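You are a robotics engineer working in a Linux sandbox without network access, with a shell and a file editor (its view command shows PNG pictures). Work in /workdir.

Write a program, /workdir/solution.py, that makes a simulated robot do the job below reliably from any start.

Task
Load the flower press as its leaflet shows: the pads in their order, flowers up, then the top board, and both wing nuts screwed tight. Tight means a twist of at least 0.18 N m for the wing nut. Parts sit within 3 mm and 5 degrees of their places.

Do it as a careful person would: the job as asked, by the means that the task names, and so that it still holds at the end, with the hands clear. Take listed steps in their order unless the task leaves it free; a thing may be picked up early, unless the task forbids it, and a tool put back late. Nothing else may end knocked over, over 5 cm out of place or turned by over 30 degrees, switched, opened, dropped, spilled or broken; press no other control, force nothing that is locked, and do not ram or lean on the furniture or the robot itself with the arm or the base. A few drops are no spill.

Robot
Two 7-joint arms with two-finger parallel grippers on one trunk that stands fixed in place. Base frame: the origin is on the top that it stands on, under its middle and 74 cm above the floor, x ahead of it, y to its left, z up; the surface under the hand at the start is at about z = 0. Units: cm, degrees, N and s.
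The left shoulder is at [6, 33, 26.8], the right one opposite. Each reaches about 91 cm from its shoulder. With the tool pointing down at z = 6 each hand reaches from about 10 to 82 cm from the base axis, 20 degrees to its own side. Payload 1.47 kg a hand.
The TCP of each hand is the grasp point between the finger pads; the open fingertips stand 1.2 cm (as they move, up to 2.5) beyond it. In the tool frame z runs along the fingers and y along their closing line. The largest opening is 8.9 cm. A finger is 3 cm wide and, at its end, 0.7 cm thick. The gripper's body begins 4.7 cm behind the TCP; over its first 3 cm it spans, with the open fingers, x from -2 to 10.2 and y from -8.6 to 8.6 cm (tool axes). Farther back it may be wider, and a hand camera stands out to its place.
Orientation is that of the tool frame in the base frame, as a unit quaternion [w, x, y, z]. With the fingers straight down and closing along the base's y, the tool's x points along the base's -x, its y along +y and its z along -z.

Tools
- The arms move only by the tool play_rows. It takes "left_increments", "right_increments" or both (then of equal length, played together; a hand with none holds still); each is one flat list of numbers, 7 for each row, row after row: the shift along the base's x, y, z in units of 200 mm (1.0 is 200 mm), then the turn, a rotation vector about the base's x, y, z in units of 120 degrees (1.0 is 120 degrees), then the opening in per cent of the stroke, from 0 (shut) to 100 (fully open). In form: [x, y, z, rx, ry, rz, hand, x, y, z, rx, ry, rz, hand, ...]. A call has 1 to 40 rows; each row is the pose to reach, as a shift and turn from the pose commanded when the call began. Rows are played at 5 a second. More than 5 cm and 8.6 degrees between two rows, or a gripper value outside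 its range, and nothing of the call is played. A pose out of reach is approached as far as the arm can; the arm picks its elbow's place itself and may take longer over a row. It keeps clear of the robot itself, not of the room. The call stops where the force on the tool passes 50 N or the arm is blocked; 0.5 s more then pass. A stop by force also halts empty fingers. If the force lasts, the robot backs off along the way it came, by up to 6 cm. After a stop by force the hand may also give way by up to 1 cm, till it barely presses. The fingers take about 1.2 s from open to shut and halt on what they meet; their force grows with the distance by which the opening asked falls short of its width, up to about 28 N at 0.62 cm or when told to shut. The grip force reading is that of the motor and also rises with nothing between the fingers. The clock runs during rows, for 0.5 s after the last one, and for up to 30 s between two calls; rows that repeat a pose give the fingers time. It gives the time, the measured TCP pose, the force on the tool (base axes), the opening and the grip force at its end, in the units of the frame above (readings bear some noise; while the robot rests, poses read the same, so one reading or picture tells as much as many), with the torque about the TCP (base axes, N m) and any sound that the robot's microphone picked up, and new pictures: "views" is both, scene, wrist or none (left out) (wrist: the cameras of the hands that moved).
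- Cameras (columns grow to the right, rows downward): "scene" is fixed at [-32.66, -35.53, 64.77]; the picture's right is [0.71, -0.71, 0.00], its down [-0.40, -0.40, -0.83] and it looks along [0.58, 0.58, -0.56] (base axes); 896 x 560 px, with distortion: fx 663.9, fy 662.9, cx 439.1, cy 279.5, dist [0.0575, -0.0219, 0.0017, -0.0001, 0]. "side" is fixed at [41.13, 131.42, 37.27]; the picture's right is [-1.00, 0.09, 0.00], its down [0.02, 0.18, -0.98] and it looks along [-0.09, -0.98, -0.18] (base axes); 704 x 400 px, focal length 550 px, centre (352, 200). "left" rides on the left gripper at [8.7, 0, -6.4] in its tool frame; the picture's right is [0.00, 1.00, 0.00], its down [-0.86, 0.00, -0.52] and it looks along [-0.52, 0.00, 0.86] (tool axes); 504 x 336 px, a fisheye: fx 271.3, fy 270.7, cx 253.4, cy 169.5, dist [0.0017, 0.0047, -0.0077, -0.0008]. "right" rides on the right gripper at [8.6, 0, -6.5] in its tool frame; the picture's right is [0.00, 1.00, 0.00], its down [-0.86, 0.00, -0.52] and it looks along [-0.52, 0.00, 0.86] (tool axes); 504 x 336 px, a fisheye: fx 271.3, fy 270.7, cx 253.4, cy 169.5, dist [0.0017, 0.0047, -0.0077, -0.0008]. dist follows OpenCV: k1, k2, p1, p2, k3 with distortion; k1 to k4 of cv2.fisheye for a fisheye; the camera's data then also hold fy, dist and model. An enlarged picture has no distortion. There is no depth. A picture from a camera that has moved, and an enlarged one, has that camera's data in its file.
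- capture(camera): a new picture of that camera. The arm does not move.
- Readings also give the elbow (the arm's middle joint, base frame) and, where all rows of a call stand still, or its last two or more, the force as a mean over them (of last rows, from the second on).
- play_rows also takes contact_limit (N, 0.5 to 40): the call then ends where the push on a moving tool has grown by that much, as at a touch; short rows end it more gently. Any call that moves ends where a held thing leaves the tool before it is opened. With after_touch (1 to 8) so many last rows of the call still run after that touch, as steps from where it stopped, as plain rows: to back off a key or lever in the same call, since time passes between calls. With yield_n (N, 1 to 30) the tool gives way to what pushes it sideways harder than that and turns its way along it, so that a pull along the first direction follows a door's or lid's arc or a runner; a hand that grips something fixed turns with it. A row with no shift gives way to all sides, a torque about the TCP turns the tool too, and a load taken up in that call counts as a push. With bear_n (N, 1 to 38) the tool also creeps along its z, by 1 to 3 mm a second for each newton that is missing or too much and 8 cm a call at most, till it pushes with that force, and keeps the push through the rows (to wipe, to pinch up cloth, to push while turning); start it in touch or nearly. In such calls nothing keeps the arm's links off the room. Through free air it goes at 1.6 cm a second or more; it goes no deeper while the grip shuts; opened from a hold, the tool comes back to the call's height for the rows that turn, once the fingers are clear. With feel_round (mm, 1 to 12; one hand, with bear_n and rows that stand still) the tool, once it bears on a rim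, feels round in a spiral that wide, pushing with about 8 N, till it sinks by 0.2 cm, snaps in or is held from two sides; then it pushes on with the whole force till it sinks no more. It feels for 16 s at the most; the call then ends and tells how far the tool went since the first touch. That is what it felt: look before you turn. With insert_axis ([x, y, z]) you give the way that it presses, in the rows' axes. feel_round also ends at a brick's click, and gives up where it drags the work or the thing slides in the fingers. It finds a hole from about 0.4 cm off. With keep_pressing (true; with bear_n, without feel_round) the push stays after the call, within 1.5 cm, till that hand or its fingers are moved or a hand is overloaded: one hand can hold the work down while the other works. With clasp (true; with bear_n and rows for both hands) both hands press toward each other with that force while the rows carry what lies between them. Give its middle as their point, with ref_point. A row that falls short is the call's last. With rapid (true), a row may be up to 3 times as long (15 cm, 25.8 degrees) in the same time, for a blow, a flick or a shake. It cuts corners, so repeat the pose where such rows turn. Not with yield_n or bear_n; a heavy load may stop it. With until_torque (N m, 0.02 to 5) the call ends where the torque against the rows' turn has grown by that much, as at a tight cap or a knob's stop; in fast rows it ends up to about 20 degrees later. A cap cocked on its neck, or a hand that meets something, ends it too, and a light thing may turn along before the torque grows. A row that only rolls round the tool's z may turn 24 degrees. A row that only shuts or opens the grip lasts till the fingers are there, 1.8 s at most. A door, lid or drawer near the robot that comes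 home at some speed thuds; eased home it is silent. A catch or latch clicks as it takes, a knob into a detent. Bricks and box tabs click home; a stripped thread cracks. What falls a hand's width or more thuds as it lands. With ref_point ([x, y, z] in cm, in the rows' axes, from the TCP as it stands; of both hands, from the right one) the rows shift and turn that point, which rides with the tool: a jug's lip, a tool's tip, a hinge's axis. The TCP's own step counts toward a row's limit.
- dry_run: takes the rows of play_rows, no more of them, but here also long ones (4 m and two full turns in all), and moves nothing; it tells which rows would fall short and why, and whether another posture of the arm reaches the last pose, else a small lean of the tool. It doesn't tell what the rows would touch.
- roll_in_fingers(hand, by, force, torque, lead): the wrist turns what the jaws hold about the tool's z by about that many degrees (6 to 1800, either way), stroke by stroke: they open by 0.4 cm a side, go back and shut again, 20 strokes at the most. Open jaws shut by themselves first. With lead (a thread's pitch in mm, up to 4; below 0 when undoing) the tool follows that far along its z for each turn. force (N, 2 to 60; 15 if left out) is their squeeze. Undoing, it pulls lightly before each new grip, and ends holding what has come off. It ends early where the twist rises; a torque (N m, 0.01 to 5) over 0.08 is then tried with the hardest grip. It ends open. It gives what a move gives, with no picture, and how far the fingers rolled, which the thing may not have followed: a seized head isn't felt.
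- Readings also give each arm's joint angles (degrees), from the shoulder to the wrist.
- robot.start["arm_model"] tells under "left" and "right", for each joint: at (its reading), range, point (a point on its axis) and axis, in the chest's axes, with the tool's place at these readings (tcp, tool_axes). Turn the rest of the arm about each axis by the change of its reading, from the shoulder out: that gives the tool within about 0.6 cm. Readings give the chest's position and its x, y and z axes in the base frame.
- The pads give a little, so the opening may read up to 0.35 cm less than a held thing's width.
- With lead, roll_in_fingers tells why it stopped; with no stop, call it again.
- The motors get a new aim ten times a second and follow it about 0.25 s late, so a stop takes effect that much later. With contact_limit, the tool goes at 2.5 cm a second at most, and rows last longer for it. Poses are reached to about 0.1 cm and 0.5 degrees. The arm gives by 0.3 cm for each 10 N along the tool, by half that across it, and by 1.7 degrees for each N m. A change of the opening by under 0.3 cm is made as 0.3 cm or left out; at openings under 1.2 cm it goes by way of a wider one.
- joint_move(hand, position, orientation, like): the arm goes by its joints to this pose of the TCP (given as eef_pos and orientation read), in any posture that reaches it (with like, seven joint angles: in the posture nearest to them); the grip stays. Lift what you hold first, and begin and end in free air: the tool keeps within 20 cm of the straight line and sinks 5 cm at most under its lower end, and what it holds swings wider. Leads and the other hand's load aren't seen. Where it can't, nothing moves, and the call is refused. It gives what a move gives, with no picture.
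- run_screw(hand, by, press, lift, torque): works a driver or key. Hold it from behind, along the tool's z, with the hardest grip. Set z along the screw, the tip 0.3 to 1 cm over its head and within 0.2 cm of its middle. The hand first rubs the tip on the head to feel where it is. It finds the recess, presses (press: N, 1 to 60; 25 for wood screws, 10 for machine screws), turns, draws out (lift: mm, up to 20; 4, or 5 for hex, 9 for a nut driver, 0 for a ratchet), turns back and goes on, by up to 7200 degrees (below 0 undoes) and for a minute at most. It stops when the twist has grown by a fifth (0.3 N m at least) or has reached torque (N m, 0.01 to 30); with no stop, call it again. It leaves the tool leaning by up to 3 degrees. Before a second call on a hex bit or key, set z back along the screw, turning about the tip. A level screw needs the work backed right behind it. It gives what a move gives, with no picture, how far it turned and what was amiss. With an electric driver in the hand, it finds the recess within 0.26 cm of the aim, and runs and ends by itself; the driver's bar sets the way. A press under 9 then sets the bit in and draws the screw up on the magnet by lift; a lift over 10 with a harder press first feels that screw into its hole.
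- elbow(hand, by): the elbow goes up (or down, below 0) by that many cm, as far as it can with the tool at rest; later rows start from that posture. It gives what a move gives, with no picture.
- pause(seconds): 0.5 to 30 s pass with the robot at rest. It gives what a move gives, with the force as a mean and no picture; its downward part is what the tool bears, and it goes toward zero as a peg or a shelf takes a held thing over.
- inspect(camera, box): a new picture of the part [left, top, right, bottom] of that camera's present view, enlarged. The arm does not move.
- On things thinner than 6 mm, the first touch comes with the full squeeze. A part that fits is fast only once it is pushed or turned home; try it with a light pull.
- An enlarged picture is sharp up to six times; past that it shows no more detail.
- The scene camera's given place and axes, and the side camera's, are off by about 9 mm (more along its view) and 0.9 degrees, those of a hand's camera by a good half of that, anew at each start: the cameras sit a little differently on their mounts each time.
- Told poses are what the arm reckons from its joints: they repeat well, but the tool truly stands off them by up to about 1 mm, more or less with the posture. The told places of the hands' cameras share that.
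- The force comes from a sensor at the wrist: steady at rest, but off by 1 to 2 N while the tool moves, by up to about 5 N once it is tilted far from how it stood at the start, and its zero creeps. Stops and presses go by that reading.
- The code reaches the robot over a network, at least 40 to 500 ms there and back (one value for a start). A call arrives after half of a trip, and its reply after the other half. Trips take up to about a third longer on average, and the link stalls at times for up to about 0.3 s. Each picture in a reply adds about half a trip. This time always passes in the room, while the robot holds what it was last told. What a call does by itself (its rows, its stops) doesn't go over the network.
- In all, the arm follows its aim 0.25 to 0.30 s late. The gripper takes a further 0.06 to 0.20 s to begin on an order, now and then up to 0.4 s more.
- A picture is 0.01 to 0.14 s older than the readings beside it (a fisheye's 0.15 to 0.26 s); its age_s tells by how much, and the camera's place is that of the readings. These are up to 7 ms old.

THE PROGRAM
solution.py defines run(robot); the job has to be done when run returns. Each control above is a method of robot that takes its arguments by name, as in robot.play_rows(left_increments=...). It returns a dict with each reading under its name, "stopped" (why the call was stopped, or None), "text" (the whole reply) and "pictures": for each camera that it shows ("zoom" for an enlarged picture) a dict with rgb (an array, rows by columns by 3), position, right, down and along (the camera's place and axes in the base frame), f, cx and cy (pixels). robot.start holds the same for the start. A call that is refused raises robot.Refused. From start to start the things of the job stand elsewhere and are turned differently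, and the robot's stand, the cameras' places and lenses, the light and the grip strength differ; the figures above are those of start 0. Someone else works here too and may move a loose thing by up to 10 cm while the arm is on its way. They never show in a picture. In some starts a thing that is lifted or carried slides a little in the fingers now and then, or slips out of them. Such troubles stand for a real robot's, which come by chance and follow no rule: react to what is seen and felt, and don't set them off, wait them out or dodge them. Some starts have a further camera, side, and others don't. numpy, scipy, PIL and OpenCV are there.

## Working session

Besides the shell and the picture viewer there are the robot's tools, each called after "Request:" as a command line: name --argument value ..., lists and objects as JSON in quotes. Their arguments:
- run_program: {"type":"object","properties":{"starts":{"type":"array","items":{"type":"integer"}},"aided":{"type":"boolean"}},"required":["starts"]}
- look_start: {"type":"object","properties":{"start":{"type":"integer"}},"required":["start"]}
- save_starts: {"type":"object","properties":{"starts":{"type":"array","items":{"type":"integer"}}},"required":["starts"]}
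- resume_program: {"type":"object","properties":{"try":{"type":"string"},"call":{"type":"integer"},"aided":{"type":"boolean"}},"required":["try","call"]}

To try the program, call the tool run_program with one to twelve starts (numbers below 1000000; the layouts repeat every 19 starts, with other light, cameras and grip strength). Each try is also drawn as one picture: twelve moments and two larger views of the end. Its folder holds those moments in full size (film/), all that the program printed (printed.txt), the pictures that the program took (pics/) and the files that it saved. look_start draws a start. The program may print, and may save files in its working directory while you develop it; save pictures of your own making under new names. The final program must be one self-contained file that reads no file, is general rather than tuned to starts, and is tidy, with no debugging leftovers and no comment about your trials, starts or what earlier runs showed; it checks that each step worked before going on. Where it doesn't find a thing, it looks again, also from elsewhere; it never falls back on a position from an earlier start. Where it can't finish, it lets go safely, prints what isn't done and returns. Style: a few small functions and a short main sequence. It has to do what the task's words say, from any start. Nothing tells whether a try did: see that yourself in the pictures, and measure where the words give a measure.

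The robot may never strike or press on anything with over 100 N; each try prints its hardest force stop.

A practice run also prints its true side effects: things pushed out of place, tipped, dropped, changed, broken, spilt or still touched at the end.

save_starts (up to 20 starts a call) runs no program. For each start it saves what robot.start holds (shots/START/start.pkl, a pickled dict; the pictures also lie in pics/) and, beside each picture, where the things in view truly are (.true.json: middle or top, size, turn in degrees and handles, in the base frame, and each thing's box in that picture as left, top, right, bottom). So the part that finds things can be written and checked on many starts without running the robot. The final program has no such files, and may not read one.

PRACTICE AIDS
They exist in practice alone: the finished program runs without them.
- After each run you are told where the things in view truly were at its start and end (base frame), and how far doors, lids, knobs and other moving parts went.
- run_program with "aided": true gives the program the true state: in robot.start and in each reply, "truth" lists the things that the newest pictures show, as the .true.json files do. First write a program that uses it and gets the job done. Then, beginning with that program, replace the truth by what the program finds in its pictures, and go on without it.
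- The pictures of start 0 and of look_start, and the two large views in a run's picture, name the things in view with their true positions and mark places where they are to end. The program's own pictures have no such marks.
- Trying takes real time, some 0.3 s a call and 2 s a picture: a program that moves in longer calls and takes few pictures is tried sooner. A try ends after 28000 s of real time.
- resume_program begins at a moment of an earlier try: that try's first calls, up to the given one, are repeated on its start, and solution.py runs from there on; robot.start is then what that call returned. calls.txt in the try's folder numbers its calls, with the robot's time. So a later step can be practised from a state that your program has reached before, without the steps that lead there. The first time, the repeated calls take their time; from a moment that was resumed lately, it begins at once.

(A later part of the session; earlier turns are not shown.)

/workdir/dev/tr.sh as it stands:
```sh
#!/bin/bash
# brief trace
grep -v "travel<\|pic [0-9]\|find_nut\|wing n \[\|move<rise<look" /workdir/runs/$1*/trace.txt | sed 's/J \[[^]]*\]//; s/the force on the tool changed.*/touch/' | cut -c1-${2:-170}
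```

```bash
cd /workdir/dev; ./tr.sh 044_start88 200 | head -300
```

```text
33.4 calibrate [4.7s] 0.83
33.4 appraise_press [0.4s] 1 0.83 press [13.05 18.49  4.59] y169 t4 err [-0.05  0.09 -0.01] y0.1 t4
58.4 survey [17.0s] mount [ 0.39  0.42 -0.85  0.18 -0.   -0.38] layers 1
      press [13.05 18.49  4.59] y169 t4 err [-0.05  0.09 -0.01] y0.1 t4
      top bo [33.65 -3.03  1.39] y7 t0 err [-0.05  0.07 -0.01] y-0.1 t0
      plain  [33.2  27.05  1.25] y-1 t0 err [-0.    0.05 -0.05] y-0.3 t0
      dog ro [33.   18.07  1.26] y-1 t0 err [-0.    0.07 -0.04] y-0.3 t0
      cornfl [33.39 36.04  1.25] y-1 t0 err [-0.01  0.04 -0.05] y-0.3 t0
      butter [32.81  9.07  1.24] y-1 t0 err [ 0.01  0.07 -0.06] y-0.2 t0
58.4 plan [0.1s] press left grasp [ -7.4   -0.     5.49 -11.77 -11.77 -89.44] w0.8 goal [ 34. -17.   0.] y180 t0
   . 61.0 l move<rise<approach<pick [15.89 -9.24 13.97] yaw 200 lean 0 F [ 0.  -0.1 -0.2] Mz 0.00 gap 8.89   
   . 62.9 l grip<approach<pick<relocate [15.89 -9.26 13.98] yaw 200 lean 0 F [ 0.3  0.1 -0.2] Mz 0.00 gap 4.37   
69.9 look_again [0.1s] press [13.08 18.44  4.46] y169 t4 err [-0.02  0.04 -0.14] y-0.1 t4
   . 73.8 l feel<approach<pick<relocate [19.85 16.3   9.32] yaw 79 lean 17 F [ 0.8  0.2 -0.2] Mz 0.03 gap 4.37   
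   . 76.1 l feel<pick<relocate<set_out_base [20.24 17.    6.46] yaw 79 lean 16 F [0.7 0.3 0. ] Mz 0.03 gap 4.37   
   . 78.0 l grip<close_on<pick<relocate [20.23 17.    6.46] yaw 79 lean 16 F [0.7 0.4 0.3] Mz 0.02 gap 0.75   
   . 79.3 l move<rise<pick<relocate [20.14 17.02 10.92] yaw 79 lean 17 F [ 1.   0.2 -1.8] Mz 0.04 gap 0.75   
   . 81.1 l move<relocate<set_out_base [29.99 17.06 10.9 ] yaw 79 lean 16 F [ 0.6  0.2 -1.9] Mz 0.03 gap 0.75   
   . 89.2 l feel<put<relocate<set_out_base [ 41.44 -16.88   5.85] yaw 90 lean 15 F [ 0.2  0.5 -1.4] Mz 0.02 gap 0.75  row 12 (left hand): touch
   . 91.6 l grip<release<put<relocate [ 41.36 -16.98   5.86] yaw 90 lean 15 F [ 0.2  0.3 -0.2] Mz 0.02 gap 2.60   
   . 93.3 l move<rise<release<put [ 41.4  -16.97  13.91] yaw 90 lean 15 F [ 0.4  0.8 -0.1] Mz 0.01 gap 2.60   
93.3 set_out_base [0.7s] ==> False {}
124.8 appraise_press [3.7s] 1 0.82 press [ 34.   -16.89   4.  ] y-179 t0 F err [-0.1   0.21 -0.  ] y-0.0 t0
147.2 survey [13.6s] mount [ 0.39  0.42 -0.85  0.18 -0.   -0.38] layers 1
      press [ 34.   -16.89   4.  ] y-179 t0 F err [-0.1   0.21 -0.  ] y-0.0 t0
      top bo [33.66 -3.03  1.36] y7 t0 err [-0.04  0.07 -0.04] y-0.1 t0
      plain  [33.19 27.05  1.26] y-1 t0 err [-0.01  0.05 -0.04] y-0.2 t0
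      cornfl [33.4  36.05  1.25] y-1 t0 err [-0.    0.05 -0.05] y-0.2 t0
      dog ro [33.   18.09  1.24] y-1 t0 err [ 0.    0.09 -0.06] y-0.2 t0
      butter [32.81  9.1   1.22] y-1 t0 err [ 0.01  0.1  -0.08] y-0.3 t0
147.2 set_out_base [0.0s] ==> True {}
147.2 plan [0.7s] buttercup pad left grasp [ 0.    0.    2.28 -0.    0.    0.  ] w5.6 goal [ 34.   -16.89   1.6 ] y1 t0
   . 150.8 l move<rise<approach<pick [16.25 -9.94 14.  ] yaw 222 lean 0 F [ 0.2 -0.1 -0.1] Mz 0.01 gap 2.60   
   . 152.5 l grip<approach<pick<load [16.26 -9.93 13.99] yaw 222 lean 0 F [ 0.3  0.  -0.2] Mz 0.00 gap 6.99   
156.9 look_again [0.2s] butter [32.76  9.05  1.25] y-1 t0 F err [-0.04  0.05 -0.05] y-0.3 t0
   . 161.7 l feel<approach<pick<load [32.77  9.04  6.05] yaw -1 lean 0 F [ 0.3  0.1 -0.3] Mz 0.01 gap 6.99   
   . 163.8 l feel<pick<load [32.77  9.06  3.03] yaw -1 lean 0 F [ 0.2  0.2 -0.1] Mz 0.01 gap 6.99   
   . 165.3 l grip<close_on<pick<load [32.76  9.07  3.04] yaw -1 lean 0 F [-0.5  0.3  1.8] Mz -0.04 gap 5.59   
   . 167.0 l move<rise<pick<load [32.76  9.1  11.55] yaw -1 lean 0 F [ 0.7  0.3 -0.5] Mz 0.00 gap 5.59   
   . 173.4 l move<thread_slab [ 34.   -17.    11.54] yaw 1 lean 1 F [ 0.1 -0.4 -0.2] Mz 0.00 gap 5.59   
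   . 175.3 l move<lower_onto<thread_slab [ 34.   -16.94  10.71] yaw 1 lean 1 F [ 0.1 -0.1 -0.3] Mz 0.00 gap 5.59   
   . 180.3 l feel<lower_onto<thread_slab [ 34.   -17.02   3.83] yaw 1 lean 1 F [0.2 0.1 0.3] Mz 0.01 gap 5.59  row 19 (left hand): touch
180.3 thread_slab [0.5s] True grip [ 0.02 -0.04  2.23 -0.45 -0.18  0.08] press press [ 33.99 -16.96   4.  ] y1 t0 F err [-0.11  0.14 -0.  ] y-0.4 t0
   . 181.8 l grip<release<load [ 33.99 -17.02   3.82] yaw 1 lean 1 F [ 0.3 -0.2 -0.1] Mz 0.00 gap 7.36   
   . 184.6 l move<rise<release<load [ 34.02 -17.01  13.91] yaw 1 lean 1 F [0.2 0.1 0.1] Mz 0.01 gap 7.36   
187.2 appraise_press [0.2s] 2 0.92 press [ 33.97 -16.96   4.  ] y1 t0 F err [-0.13  0.14  0.  ] y-0.3 t0
187.2 load [1.8s] ==> True {'name': 'buttercup pad'}
187.2 plan [1.3s] cornflower pad left grasp [ 0.    0.    2.28 -0.    0.    0.  ] w5.6 goal [ 33.97 -16.96   2.5 ] y1 t0
   . 190.9 l grip<approach<pick<load [ 35.97 -16.94  16.91] yaw 1 lean 0 F [ 0.3  0.1 -0.3] Mz 0.00 gap 6.97   
197.2 look_again [0.2s] cornfl [33.34 36.04  1.25] y-1 t0 F err [-0.06  0.04 -0.05] y-0.3 t0
   . 202.8 l feel<approach<pick<load [33.29 36.01  6.11] yaw -1 lean 0 F [0.3 0.2 0. ] Mz 0.01 gap 6.97   
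   . 204.9 l feel<pick<load [33.36 36.04  3.08] yaw -1 lean 0 F [ 0.3 -0.1  0.1] Mz 0.01 gap 6.97   
   . 206.4 l grip<close_on<pick<load [33.35 36.04  3.09] yaw -1 lean 0 F [ 0.4  0.  -0.1] Mz 0.01 gap 5.59   
   . 208.1 l move<rise<pick<load [33.29 36.04 11.62] yaw -1 lean 0 F [ 0.2  0.2 -0.7] Mz 0.00 gap 5.59   
   . 216.4 l move<thread_slab [ 33.98 -16.9   12.12] yaw 1 lean 0 F [ 0.3  0.1 -0.2] Mz 0.00 gap 4.55  row 4 (left hand): the held thing left the tool; the commanded p 
Setback: stopped in row 4 (left hand): the held thing left the tool; the commanded pose is now the measured one
   . 218.9 l grip<release<let_go [ 33.98 -16.9   12.11] yaw 1 lean 0 F [ 0.1  0.1 -0.3] Mz 0.00 gap 7.57   
   . 220.4 l move<rise<release<let_go [ 33.96 -16.99  15.12] yaw 1 lean 0 F [ 0.3  0.  -0.2] Mz -0.01 gap 7.57   
   . 221.5 r grip<release<let_go [ 51.57 -33.05  49.84] yaw -0 lean 10 F [-0.1  0.3  0.3] Mz 0.00 gap 8.89   
253.6 appraise_press [0.6s] 2 0.85 press [ 34.02 -16.89   4.  ] y1 t0 F err [-0.08  0.21 -0.  ] y-0.3 t0
277.0 survey [15.3s] mount [ 0.39  0.42 -0.85  0.18 -0.   -0.38] layers 2
      press [ 34.02 -16.89   4.  ] y1 t0 F err [-0.08  0.21 -0.  ] y-0.3 t0
      top bo [33.64 -3.02  1.4 ] y7 t0 err [-0.06  0.08 -0.  ] y-0.0 t0
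      cornfl [ 33.38 -10.64   0.43] y2 t179 err [-0.02  0.16 -0.07] y0.0 t180
      plain  [33.19 27.06  1.26] y-1 t0 err [-0.01  0.06 -0.04] y-0.2 t0
      dog ro [32.99 18.09  1.27] y-1 t0 err [-0.01  0.09 -0.03] y-0.3 t0
277.0 plan [0.2s] cornflower pad none
277.0 plan [0.6s] cornflower pad none
277.0 plan [0.1s] cornflower pad left grasp [ -0.01  -0.03  -2.42 179.35   3.2   -0.19] w0.0 goal [ 29.38 -10.64   0.88] y2 t179
   . 281.6 l move<rise<approach<drag [16.02 -9.11 14.03] yaw 208 lean 0 F [ 0.4  0.1 -0.3] Mz 0.00 gap 7.57   
   . 283.9 l grip<approach<drag<relocate [16.02 -9.12 14.  ] yaw 208 lean 0 F [ 0.4  0.2 -0.4] Mz 0.00 gap 0.00   
288.9 look_again [0.2s] cornfl [ 33.37 -10.71   0.45] y2 t180 F err [-0.03  0.09 -0.05] y-0.0 t180
   . 293.8 l feel<approach<drag<relocate [ 33.33 -10.67   6.23] yaw -0 lean 0 F [0.3 0.1 0. ] Mz 0.00 gap 0.00   
   . 296.3 l feel<drag<relocate<set_aside [ 33.37 -10.72   3.33] yaw 0 lean 1 F [0.  0.3 0.7] Mz 0.01 gap 0.00  row 8 (left hand): touch
   . 299.2 l drag<relocate<set_aside<load [ 29.45 -10.75   3.34] yaw -0 lean 0 F [ 0.8 -0.1  2.7] Mz 0.00 gap 0.00   
   . 300.7 l grip<release<drag<relocate [ 29.42 -10.82   3.41] yaw -0 lean 0 F [ 0.  -0.7  4.4] Mz -0.02 gap 1.77   
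   . 302.6 l move<rise<release<drag [ 29.36 -10.56  13.84] yaw -0 lean 0 F [0.  0.3 0. ] Mz 0.01 gap 1.79   
302.6 load [2.7s] ==> False {'name': 'cornflower pad'}
332.8 appraise_press [3.7s] 2 0.76 press [ 34.04 -16.91   4.  ] y1 t0 F err [-0.06  0.19 -0.  ] y-0.3 t0
359.8 survey [19.1s] mount [ 0.39  0.42 -0.85  0.18 -0.   -0.38] layers 2
      press [ 34.04 -16.91   4.  ] y1 t0 F err [-0.06  0.19 -0.  ] y-0.3 t0
      top bo [33.65 -3.03  1.37] y7 t0 err [-0.05  0.07 -0.03] y-0.2 t0
      plain  [33.18 27.07  1.24] y-1 t0 err [-0.02  0.07 -0.06] y-0.2 t0
      cornfl [29.53 -9.86  0.44] y177 t179 err [-0.07  0.14 -0.06] y0.4 t180
      dog ro [32.99 18.09  1.26] y-1 t1 err [-0.01  0.09 -0.04] y-0.2 t0
359.8 plan [0.2s] cornflower pad none
359.8 plan [0.6s] cornflower pad left grasp [  7.21   0.    -1.65  -0.   160.     0.  ] w5.6 goal [32.    8.    1.76] y0 t179
   . 364.4 l move<rise<approach<pick [15.83 -8.88 14.04] yaw 195 lean 0 F [ 0.3  0.  -0.1] Mz 0.00 gap 1.79   
   . 366.3 l grip<approach<pick<relocate [15.84 -8.89 14.03] yaw 195 lean 0 F [ 0.1  0.1 -0.1] Mz -0.01 gap 6.99   
372.3 look_again [0.2s] cornfl [29.54 -9.89  0.45] y177 t180 F err [-0.06  0.11 -0.05] y0.5 t180
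   . 377.4 l feel<approach<pick<relocate [21.31 -9.53  5.39] yaw -3 lean 20 F [ 1.6 -0.6  0.2] Mz 0.04 gap 6.99   
   . 379.5 l feel<pick<relocate<set_aside [22.36 -9.52  2.53] yaw -3 lean 20 F [ 1.4 -0.6  0. ] Mz 0.03 gap 6.99   
   . 381.2 l grip<close_on<pick<relocate [22.33 -9.54  2.59] yaw -2 lean 20 F [ 1.5 -1.2  0.9] Mz 0.00 gap 5.59   
   . 383.0 l move<rise<pick<relocate [22.34 -9.54 11.86] yaw -3 lean 20 F [ 1.3 -0.5 -0.2] Mz 0.02 gap 5.59   
   . 384.8 l move<relocate<set_aside<load [30.04 -9.59 11.82] yaw -2 lean 20 F [ 1.4 -1.  -0.3] Mz 0.05 gap 5.59   
   . 396.4 l feel<put<relocate<set_aside [39.2   7.98  3.41] yaw 180 lean 20 F [-1.3  0.9 -0.1] Mz 0.05 gap 5.59  row 19 (left hand): touch
   . 397.9 l grip<release<put<relocate [39.2   7.97  3.42] yaw 180 lean 20 F [-1.3  0.7  0. ] Mz 0.04 gap 7.44   
   . 399.8 l move<rise<release<put [39.14  8.08 14.03] yaw 180 lean 20 F [-1.5  0.7 -0.2] Mz 0.04 gap 7.44   
399.8 load [2.7s] ==> False {'name': 'cornflower pad'}
427.9 appraise_press [4.9s] 2 0.54 press [ 33.81 -17.52   4.  ] y-3 t0 F err [ 1.11  0.18 -0.  ] y-0.1 t0
452.7 survey [17.1s] mount [ 0.39  0.42 -0.85  0.18 -0.   -0.38] layers 2
      press [ 33.81 -17.52   4.  ] y-3 t0 F err [ 1.11  0.18 -0.  ] y-0.1 t0
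      top bo [33.67 -2.93  1.38] y6 t0 err [-0.03  0.07 -0.02] y-0.0 t0
      cornfl [32.    8.04  1.23] y0 t180 err [-0.    0.14 -0.07] y0.1 t180
      plain  [33.21 27.07  1.24] y179 t0 err [ 0.01  0.07 -0.06] y-0.3 t0
      dog ro [33.01 18.09  1.25] y-1 t0 err [ 0.01  0.09 -0.05] y-0.2 t0
452.7 plan [0.2s] cornflower pad none
452.7 plan [4.3s] cornflower pad left grasp [  0.    -0.    -1.38 180.     0.     0.  ] w5.6 goal [32.    8.    1.73] y0 t180
   . 460.7 l move<rise<approach<pick [15.78 -8.45 14.  ] yaw 188 lean 0 F [ 0.2  0.1 -0.1] Mz -0.01 gap 7.44   
   . 462.0 l grip<approach<pick<relocate [15.78 -8.45 13.99] yaw 188 lean 0 F [ 0.3 -0.1 -0.1] Mz -0.01 gap 7.05   
467.1 look_again [0.2s] cornfl [31.94  8.02  1.25] y0 t180 F err [-0.06  0.12 -0.05] y0.0 t180
   . 471.9 l feel<approach<pick<relocate [31.92  7.99  6.09] yaw 0 lean 0 F [0.2 0.2 0. ] Mz 0.00 gap 7.05   
   . 474.1 l feel<pick<relocate<set_aside [31.87  8.01  3.06] yaw 0 lean 0 F [ 0.2 -0.1 -0.2] Mz 0.00 gap 7.05   
   . 476.2 l grip<close_on<pick<relocate [31.88  8.01  3.1 ] yaw 0 lean 0 F [ 0.1  0.  -0.1] Mz -0.02 gap 5.59   
   . 478.0 l move<rise<pick<relocate [31.96  8.09 11.61] yaw 0 lean 0 F [ 0.3  0.3 -0.4] Mz 0.00 gap 5.59   
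   . 483.7 l feel<put<relocate<set_aside [32.02  8.02  3.36] yaw 0 lean 0 F [-0.3  0.2  0.9] Mz -0.02 gap 5.59  row 18 (left hand): touch
   . 485.2 l grip<release<put<relocate [32.01  8.02  3.35] yaw 0 lean 0 F [ 0.3 -0.1 -0.1] Mz 0.00 gap 7.36   
   . 487.1 l move<rise<release<put [32.02  8.01 14.01] yaw 0 lean 0 F [ 0.3 -0.1 -0.2] Mz -0.01 gap 7.36   
487.1 load [6.2s] ==> False {'name': 'cornflower pad'}
515.4 appraise_press [5.0s] 2 0.54 press [ 33.48 -17.5    4.  ] y-3 t0 F err [ 0.78  0.2  -0.  ] y-0.0 t0
540.7 survey [17.5s] mount [ 0.39  0.42 -0.85  0.18 -0.   -0.38] layers 2
      press [ 33.48 -17.5    4.  ] y-3 t0 F err [ 0.78  0.2  -0.  ] y-0.0 t0
      top bo [33.66 -2.91  1.37] y6 t0 err [-0.04  0.09 -0.03] y-0.1 t0
      cornfl [32.12  8.11  1.24] y0 t180 err [ 0.02  0.11 -0.06] y0.1 t180
      plain  [33.2  27.06  1.26] y-1 t0 err [-0.    0.06 -0.04] y-0.3 t0
      dog ro [33.01 18.09  1.26] y-1 t0 err [ 0.01  0.09 -0.04] y-0.2 t0
540.7 plan [0.2s] cornflower pad none
540.7 plan [4.1s] cornflower pad left grasp [  -0.     -0.     -1.38    0.   -180.     -0.  ] w5.6 goal [32.    8.    1.72] y0 t180
   . 548.5 l move<rise<approach<pick [15.9  -9.08 14.03] yaw 200 lean 0 F [0.  0.2 0. ] Mz -0.01 gap 7.36   
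   . 550.1 l grip<approach<pick<relocate [15.87 -9.08 14.03] yaw 200 lean 0 F [ 0.3  0.1 -0.1] Mz -0.01 gap 6.97   
553.6 look_again [0.2s] cornfl [32.15  8.14  1.25] y0 t180 F err [ 0.05  0.14 -0.05] y0.0 t180
   . 558.4 l feel<approach<pick<relocate [32.11  8.13  6.03] yaw 180 lean 0 F [0.  0.  0.1] Mz 0.00 gap 6.97   
   . 560.5 l feel<pick<relocate<set_aside [32.15  8.07  3.08] yaw 180 lean 0 F [0.2 0.2 0.1] Mz -0.01 gap 6.97   
   . 562.0 l grip<close_on<pick<relocate [32.14  8.08  3.11] yaw 180 lean 0 F [0.4 0.8 1.6] Mz 0.05 gap 5.59   
   . 563.7 l move<rise<pick<relocate [32.08  8.17 11.61] yaw 180 lean 0 F [ 0.2  0.1 -0.5] Mz -0.01 gap 5.59   
   . 568.3 l feel<put<relocate<set_aside [32.    7.99  4.91] yaw 180 lean 0 F [0.1 0.1 0. ] Mz 0.00 gap 4.55  row 14 (left hand): the held thing left the tool; the commanded  
Setback: stopped in row 14 (left hand): the held thing left the tool; the commanded pose is now the measured one
   . 570.0 l grip<release<let_go [32.    8.    4.88] yaw 180 lean 0 F [0.  0.3 0. ] Mz 0.00 gap 7.57   
   . 571.7 l move<rise<release<let_go [31.97  8.01 14.  ] yaw 180 lean 0 F [0.2 0.2 0. ] Mz 0.00 gap 7.57   
   . 572.8 r grip<release<let_go [ 51.58 -33.02  49.83] yaw -0 lean 10 F [ 0.  -0.5 -0.7] Mz 0.03 gap 8.89   
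603.8 appraise_press [5.1s] 2 0.83 press [ 32.7  -17.46   4.  ] y-3 t0 F err [0.   0.24 0.  ] y-0.1 t0
628.9 survey [17.2s] mount [ 0.39  0.42 -0.85  0.18 -0.   -0.38] layers 2
      press [ 32.7  -17.46   4.  ] y-3 t0 F err [0.   0.24 0.  ] y-0.1 t0
      top bo [33.66 -2.91  1.4 ] y6 t0 err [-0.04  0.09 -0.  ] y-0.1 t0
      cornfl [31.93  8.1   1.25] y-0 t180 err [-0.07  0.1  -0.05] y-0.1 t180
      plain  [33.18 27.06  1.26] y-1 t0 err [-0.02  0.06 -0.04] y-0.2 t0
      dog ro [33.   18.08  1.26] y-1 t0 err [ 0.    0.08 -0.04] y-0.2 t0
628.9 plan [0.2s] cornflower pad none
628.9 plan [4.1s] cornflower pad left grasp [  2.    -0.    -1.38 180.     0.     0.  ] w5.6 goal [32.   8.   1.7] y0 t180
   . 636.7 l move<rise<approach<pick [15.83 -8.58 14.02] yaw 185 lean 0 F [0.4 0.2 0. ] Mz 0.00 gap 7.57   
   . 638.0 l grip<approach<pick<relocate [15.79 -8.61 14.02] yaw 185 lean 0 F [ 0.3  0.3 -0.1] Mz 0.00 gap 6.97   
643.2 look_again [0.2s] cornfl [31.88  8.06  1.25] y-0 t180 F err [-0.12  0.06 -0.05] y-0.1 t180
   . 648.1 l feel<approach<pick<relocate [33.92  8.07  6.08] yaw 0 lean 0 F [0.3 0.4 0.1] Mz 0.01 gap 6.97   
   . 650.2 l feel<pick<relocate<set_aside [33.84  8.06  3.07] yaw 0 lean 0 F [-0.1  0.2 -0.2] Mz 0.00 gap 6.97   
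   . 651.9 l grip<close_on<pick<relocate [33.83  8.08  3.05] yaw 0 lean 0 F [0.2 0.4 0.2] Mz 0.00 gap 5.59   
   . 653.6 l move<rise<pick<relocate [33.88  8.06 11.59] yaw 0 lean 0 F [ 0.5  0.  -0.5] Mz 0.00 gap 5.59   
   . 659.4 l feel<put<relocate<set_aside [33.99  7.93  3.03] yaw 0 lean 0 F [0.1 0.3 1.1] Mz -0.03 gap 5.59  row 19 (left hand): touch
   . 660.9 l grip<release<put<relocate [34.    7.94  3.03] yaw 0 lean 0 F [0.2 0.2 0.2] Mz 0.00 gap 7.44   
   . 662.9 l move<rise<release<put [34.02  7.99 14.05] yaw -0 lean 0 F [ 0.1 -0.1  0.4] Mz -0.01 gap 7.44   
662.9 load [6.1s] ==> False {'name': 'cornflower pad'}
693.0 appraise_press [3.5s] 2 0.79 press [ 32.7  -17.47   4.  ] y-3 t0 F err [-0.    0.23 -0.  ] y-0.1 t0
716.5 survey [15.4s] mount [ 0.39  0.42 -0.85  0.18 -0.   -0.38] layers 2
      press [ 32.7  -17.47   4.  ] y-3 t0 F err [-0.    0.23 -0.  ] y-0.1 t0
      top bo [33.66 -2.92  1.38] y6 t0 err [-0.04  0.08 -0.02] y-0.0 t0
      cornfl [32.06  8.02  1.24] y0 t180 err [-0.04  0.12 -0.06] y0.1 t180
      plain  [33.19 27.07  1.26] y-1 t0 err [-0.01  0.07 -0.04] y-0.2 t0
      dog ro [33.   18.08  1.26] y-1 t0 err [-0.    0.08 -0.04] y-0.3 t0
716.5 plan [0.2s] cornflower pad none
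716.5 plan [3.9s] cornflower pad left grasp [   2.     -0.     -1.38    0.   -180.     -0.  ] w5.6 goal [32.    8.    1.71] y0 t180
   . 724.2 l move<rise<approach<pick [15.78 -8.67 13.98] yaw 183 lean 0 F [-0.3  0.3  0.3] Mz 0.00 gap 7.44   
   . 725.5 l grip<approach<pick<relocate [15.83 -8.67 13.98] yaw 183 lean 0 F [ 0.1  0.3 -0.1] Mz 0.00 gap 7.05   
728.8 look_again [0.1s] cornfl [32.13  8.07  1.25] y-0 t180 F err [ 0.03  0.17 -0.05] y-0.0 t180
   . 733.6 l feel<approach<pick<relocate [34.16  7.99  6.07] yaw 180 lean 0 F [0.  0.4 0. ] Mz 0.00 gap 7.05   
   . 735.6 l feel<pick<relocate<set_aside [34.13  8.02  3.13] yaw 180 lean 0 F [0.2 0.4 0. ] Mz 0.01 gap 7.05   
   . 737.3 l grip<close_on<pick<relocate [34.13  8.02  3.11] yaw 180 lean 0 F [0.6 0.3 0.4] Mz 0.04 gap 5.59   
   . 739.0 l move<rise<pick<relocate [34.13  8.06 11.62] yaw 180 lean 0 F [ 0.2  0.1 -0.3] Mz -0.01 gap 5.59   
   . 744.8 l feel<put<relocate<set_aside [33.96  8.02  3.09] yaw 180 lean 0 F [-0.2  0.6  0.8] Mz 0.01 gap 5.59  row 19 (left hand): touch
   . 746.4 l grip<release<put<relocate [33.98  8.01  3.09] yaw 180 lean 0 F [0.1 0.5 0.1] Mz -0.01 gap 7.44   
   . 748.2 l move<rise<release<put [33.98  7.93 14.04] yaw 180 lean 0 F [ 0.2  0.3 -0.1] Mz 0.00 gap 7.44   
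748.2 load [5.8s] ==> False {'name': 'cornflower pad'}
778.1 appraise_press [3.5s] 2 0.79 press [ 32.7  -17.49   4.  ] y-3 t0 F err [-0.    0.21 -0.  ] y-0.2 t0
804.6 survey [17.9s] mount [ 0.39  0.42 -0.85  0.18 -0.   -0.38] layers 2
      press [ 32.7  -17.49   4.  ] y-3 t0 F err [-0.    0.21 -0.  ] y-0.2 t0
      cornfl [31.93  8.13  1.23] y0 t180 err [-0.07  0.13 -0.07] y0.2 t180
      top bo [33.67 -2.93  1.38] y6 t0 err [-0.03  0.07 -0.02] y-0.1 t0
      plain  [33.19 27.06  1.25] y-1 t0 err [-0.01  0.06 -0.05] y-0.3 t0
      dog ro [33.   18.08  1.23] y-1 t0 err [ 0.    0.08 -0.07] y-0.2 t0
804.6 plan [0.2s] cornflower pad none
804.6 plan [4.0s] cornflower pad left grasp [ -2.    -0.    -1.38 180.     0.     0.  ] w5.6 goal [32.    8.    1.72] y-0 t180
   . 813.3 l move<rise<approach<pick [15.82 -8.89 14.01] yaw 188 lean 0 F [0.2 0.6 0. ] Mz 0.00 gap 7.44   
   . 814.6 l grip<approach<pick<relocate [15.83 -8.9  14.01] yaw 188 lean 0 F [ 0.1  0.3 -0.1] Mz 0.00 gap 7.05   
819.8 look_again [0.2s] cornfl [31.88  8.12  1.25] y0 t180 F err [-0.12  0.12 -0.05] y0.1 t180
   . 824.5 l feel<approach<pick<relocate [29.91  8.15  6.06] yaw 0 lean 0 F [ 0.2  0.3 -0.1] Mz 0.00 gap 7.05   
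   . 826.6 l feel<pick<relocate<set_aside [29.92  8.13  3.1 ] yaw 0 lean 0 F [0.1 0.3 0.1] Mz 0.00 gap 7.05   
   . 828.3 l grip<close_on<pick<relocate [29.92  8.13  3.12] yaw 0 lean 0 F [0.2 1.2 1.8] Mz 0.11 gap 5.59   
   . 830.0 l move<rise<pick<relocate [29.9   8.16 11.58] yaw 0 lean 0 F [ 0.1  0.4 -0.1] Mz 0.01 gap 5.59   
   . 835.8 l feel<put<relocate<set_aside [30.05  8.    3.11] yaw 0 lean 0 F [0.3 0.7 1.1] Mz 0.06 gap 5.59  row 19 (left hand): touch
   . 837.3 l grip<release<put<relocate [30.04  8.    3.1 ] yaw 0 lean 0 F [0.  0.3 0.4] Mz 0.01 gap 7.44   
   . 839.2 l move<rise<release<put [30.    8.   14.01] yaw 0 lean 0 F [ 0.3  0.2 -0.2] Mz 0.00 gap 7.44   
839.2 load [6.0s] ==> False {'name': 'cornflower pad'}
868.5 appraise_press [3.2s] 2 0.78 press [ 32.71 -17.48   4.  ] y-3 t0 F err [0.01 0.22 0.  ] y-0.1 t0
892.5 survey [15.8s] mount [ 0.39  0.42 -0.85  0.18 -0.   -0.38] layers 2
      press [ 32.71 -17.48   4.  ] y-3 t0 F err [0.01 0.22 0.  ] y-0.1 t0
      top bo [33.65 -2.93  1.34] y6 t0 err [-0.05  0.07 -0.06] y-0.1 t0
      cornfl [32.02  8.11  1.22] y0 t180 err [-0.08  0.11 -0.08] y0.0 t180
      plain  [33.19 27.07  1.26] y-1 t0 err [-0.01  0.07 -0.04] y-0.2 t0
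      dog ro [33.   18.11  1.28] y-1 t2 err [-0.    0.11 -0.02] y-0.2 t0
892.5 plan [0.2s] cornflower pad none
892.5 plan [3.7s] cornflower pad left grasp [  -2.     -0.     -1.38    0.   -180.     -0.  ] w5.6 goal [32.    8.    1.72] y0 t180
   . 899.9 l move<rise<approach<pick [15.84 -8.99 14.02] yaw 192 lean 0 F [0.2 0.5 0.1] Mz 0.00 gap 7.44   
   . 901.3 l grip<approach<pick<relocate [15.84 -8.99 13.99] yaw 192 lean 0 F [0.2 0.2 0. ] Mz 0.01 gap 7.05   
904.6 look_again [0.2s] cornfl [32.1   8.15  1.25] y-0 t180 F err [-0.    0.15 -0.05] y-0.1 t180
   . 909.5 l feel<approach<pick<relocate [30.08  8.17  6.04] yaw 180 lean 0 F [0.2 0.2 0.4] Mz 0.00 gap 7.05   
   . 911.6 l feel<pick<relocate<set_aside [30.08  8.15  3.1 ] yaw 180 lean 0 F [0.  0.2 0.2] Mz 0.00 gap 7.05   
   . 913.3 l grip<close_on<pick<relocate [30.06  8.15  3.09] yaw 180 lean 0 F [0.  0.1 0.6] Mz 0.01 gap 5.59   
   . 915.1 l move<rise<pick<relocate [30.1   8.14 11.56] yaw 180 lean 0 F [ 0.3  0.1 -0.3] Mz 0.00 gap 5.59   
   . 920.9 l feel<put<relocate<set_aside [29.99  7.97  3.06] yaw 180 lean 0 F [0.2 0.2 0.2] Mz 0.01 gap 5.59  row 19 (left hand): touch
   . 922.6 l grip<release<put<relocate [29.99  7.97  3.05] yaw 180 lean 0 F [0.3 0.3 0.3] Mz 0.01 gap 7.44   
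   . 924.5 l move<rise<release<put [29.94  8.01 13.98] yaw 180 lean 0 F [0.3 0.4 0.4] Mz 0.00 gap 7.44   
924.5 load [5.6s] ==> False {'name': 'cornflower pad'}
954.6 appraise_press [3.5s] 2 0.75 press [ 32.7  -17.47   4.  ] y-3 t0 F err [ 0.    0.23 -0.  ] y-0.2 t0
979.0 survey [15.7s] mount [ 0.39  0.42 -0.85  0.18 -0.   -0.38] layers 2
      press [ 32.7  -17.47   4.  ] y-3 t0 F err [ 0.    0.23 -0.  ] y-0.2 t0
      top bo [33.68 -2.91  1.36] y6 t0 err [-0.02  0.09 -0.04] y-0.1 t0
      cornfl [31.97  8.07  1.25] y-0 t180 err [-0.03  0.07 -0.05] y-0.2 t180
      plain  [33.2  27.05  1.27] y-1 t0 err [ 0.    0.05 -0.03] y-0.2 t0
      dog ro [33.01 18.07  1.26] y-1 t0 err [ 0.01  0.07 -0.04] y-0.3 t0
979.0 plan [0.2s] cornflower pad none
979.0 plan [3.5s] cornflower pad left grasp [  4.    -0.    -1.38 180.     0.     0.  ] w5.6 goal [32.    8.    1.73] y0 t180
   . 986.9 l move<rise<approach<pick [16.04 -9.61 13.99] yaw 209 lean 0 F [-0.1  0.5  0.4] Mz 0.00 gap 7.44   
   . 988.2 l grip<approach<pick<relocate [16.06 -9.61 13.99] yaw 209 lean 0 F [0.  0.4 0.4] Mz 0.00 gap 7.05   
992.8 look_again [0.2s] cornfl [31.91  8.05  1.25] y-0 t180 F err [-0.09  0.05 -0.05] y-0.3 t180
   . 997.6 l feel<approach<pick<relocate [35.87  8.02  6.09] yaw 0 lean 0 F [0.5 0.3 0.1] Mz 0.01 gap 7.05   
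   . 999.7 l feel<pick<relocate<set_aside [35.9   8.04  3.09] yaw 0 lean 0 F [0.2 0.4 0.2] Mz 0.00 gap 7.05   
   . 1001.2 l grip<close_on<pick<relocate [35.89  8.04  3.09] yaw 0 lean 0 F [0.3 0.2 0.5] Mz 0.01 gap 5.59   
   . 1003.0 l move<rise<pick<relocate [35.89  8.05 11.6 ] yaw 0 lean 0 F [0.3 0.4 0.3] Mz 0.00 gap 5.59   
   . 1008.7 l feel<put<relocate<set_aside [35.98  7.97  3.1 ] yaw 0 lean 0 F [-0.1  0.5  0.9] Mz 0.02 gap 5.59  row 19 (left hand): touch
   . 1010.2 l grip<release<put<relocate [35.99  7.96  3.09] yaw 0 lean 0 F [0.3 0.5 0.3] Mz 0.01 gap 7.41   
   . 1012.2 l move<rise<release<put [36.01  8.01 14.06] yaw 0 lean 0 F [0.3 0.6 0.4] Mz 0.00 gap 7.41   
1012.2 load [5.3s] ==> False {'name': 'cornflower pad'}
1038.8 appraise_press [3.2s] 2 0.79 press [ 32.7  -17.48   4.  ] y-3 t0 F err [-0.    0.22 -0.  ] y-0.2 t0
1063.0 survey [15.2s] mount [ 0.39  0.42 -0.85  0.18 -0.   -0.38] layers 2
      press [ 32.7  -17.48   4.  ] y-3 t0 F err [-0.    0.22 -0.  ] y-0.2 t0
      top bo [33.66 -2.93  1.37] y6 t0 err [-0.04  0.07 -0.03] y-0.1 t0
      plain  [33.19 27.05  1.25] y-1 t0 err [-0.01  0.05 -0.05] y-0.3 t0
      cornfl [32.05  8.03  1.23] y0 t180 err [-0.05  0.13 -0.07] y0.1 t180
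      dog ro [33.   18.07  1.25] y-1 t0 err [ 0.    0.07 -0.05] y-0.2 t0
1063.0 plan [0.2s] cornflower pad none
1063.0 plan [3.4s] cornflower pad left grasp [   4.     -0.     -1.38    0.   -180.     -0.  ] w5.6 goal [32.    8.    1.72] y0 t180
   . 1070.9 l move<rise<approach<pick [16.06 -9.6  13.96] yaw 211 lean 0 F [0.4 0.6 0.2] Mz 0.00 gap 7.41   
   . 1072.2 l grip<approach<pick<relocate [16.16 -9.67 13.95] yaw 211 lean 0 F [0.3 0.7 0.2] Mz 0.00 gap 6.99   
1076.0 look_again [0.2s] cornfl [32.05  8.09  1.25] y0 t180 F err [-0.05  0.19 -0.05] y0.0 t180
   . 1080.8 l feel<approach<pick<relocate [36.06  8.12  6.08] yaw 180 lean 0 F [0.  0.4 0.5] Mz 0.01 gap 6.99   
   . 1082.9 l feel<pick<relocate<set_aside [36.    8.08  3.06] yaw 180 lean 0 F [0.2 0.4 0.3] Mz 0.00 gap 6.99   
   . 1084.6 l grip<close_on<pick<relocate [36.04  8.08  3.11] yaw 180 lean 0 F [0.  0.8 2.3] Mz -0.03 gap 5.59   
   . 1086.3 l move<rise<pick<relocate [36.    8.1  11.58] yaw 180 lean 0 F [ 0.1  0.5 -0.1] Mz 0.00 gap 5.59   
   . 1092.1 l feel<put<relocate<set_aside [36.    8.    3.11] yaw 180 lean 0 F [1.  1.  1.7] Mz 0.05 gap 5.59  row 19 (left hand): touch
   . 1093.6 l grip<release<put<relocate [35.99  8.    3.1 ] yaw 180 lean 0 F [0.1 0.3 0.4] Mz 0.01 gap 7.41   
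   . 1095.5 l move<rise<release<put [35.99  7.99 13.98] yaw 180 lean 0 F [0.4 0.6 0.5] Mz -0.01 gap 7.41   
1095.5 load [5.3s] ==> False {'name': 'cornflower pad'}
1122.3 appraise_press [3.4s] 2 0.77 press [ 32.7  -17.45   4.  ] y-3 t0 F err [-0.    0.25  0.  ] y-0.1 t0
1145.8 survey [15.4s] mount [ 0.39  0.42 -0.85  0.18 -0.   -0.38] layers 2
      press [ 32.7  -17.45   4.  ] y-3 t0 F err [-0.    0.25  0.  ] y-0.1 t0
      top bo [33.66 -2.92  1.39] y6 t0 err [-0.04  0.08 -0.01] y-0.0 t0
      cornfl [31.96  8.06  1.23] y0 t180 err [-0.04  0.16 -0.07] y0.4 t180
      plain  [33.19 27.05  1.27] y-1 t0 err [-0.01  0.05 -0.03] y-0.3 t0
      dog ro [33.   18.08  1.25] y-1 t0 err [ 0.    0.08 -0.05] y-0.3 t0
1145.8 plan [0.2s] cornflower pad none
1145.8 plan [3.3s] cornflower pad left grasp [ -4.    -0.    -1.38 180.     0.     0.  ] w5.6 goal [32.    8.    1.73] y-0 t180
   . 1152.7 l move<rise<approach<pick [15.84 -9.14 13.96] yaw 195 lean 0 F [0.2 0.5 0.4] Mz 0.01 gap 7.41   
   . 1154.0 l grip<approach<pick<relocate [15.84 -9.15 13.94] yaw 195 lean 0 F [0.3 0.5 0.4] Mz 0.00 gap 6.99   
1159.2 look_again [0.2s] cornfl [31.94  8.02  1.25] y0 t180 F err [-0.06  0.12 -0.05] y0.3 t180
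   . 1164.0 l feel<approach<pick<relocate [27.91  8.02  6.04] yaw 0 lean 0 F [0.1 0.5 0.2] Mz 0.01 gap 6.99   
   . 1166.0 l feel<pick<relocate<set_aside [27.93  7.96  3.13] yaw 0 lean 0 F [0.3 0.5 0.4] Mz 0.00 gap 6.99   
   . 1167.7 l grip<close_on<pick<relocate [27.92  7.96  3.13] yaw 0 lean 0 F [0.2 0.8 0.7] Mz 0.02 gap 5.59   
   . 1169.4 l move<rise<pick<relocate [27.9   7.99 11.57] yaw 0 lean 0 F [0.3 0.2 0. ] Mz 0.00 gap 5.59   
   . 1175.2 l feel<put<relocate<set_aside [28.03  7.92  3.07] yaw -0 lean 0 F [-0.1  0.6  1.6] Mz -0.03 gap 5.59  row 19 (left hand): touch
   . 1176.7 l grip<release<put<relocate [28.03  7.92  3.07] yaw -0 lean 0 F [0.3 0.4 0.4] Mz 0.00 gap 7.41   
   . 1178.6 l move<rise<release<put [27.99  7.95 14.08] yaw -0 lean 0 F [0.6 0.  0.4] Mz 0.01 gap 7.41   
1178.6 load [5.1s] ==> False {'name': 'cornflower pad'}
   . 1180.1 l grip<release<let_go [27.99  7.95 14.05] yaw -0 lean 0 F [0.2 0.5 0.3] Mz 0.01 gap 8.89   
   . 1181.4 l move<rise<release<let_go [28.06  8.03 17.01] yaw -0 lean 0 F [0.4 0.5 0.5] Mz 0.00 gap 8.89   
   . 1182.5 r grip<release<let_go [ 51.58 -33.03  49.83] yaw -0 lean 10 F [-0.1  1.  -0.5] Mz -0.03 gap 8.89   
Not done: load the cornflower pad, load the dog rose pad, load the plain pad, load the top board, start the first wing nut, start the second wing nut, tighten the first wing nut, tighten the second wi
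clock 1182.5 cpu 274
```

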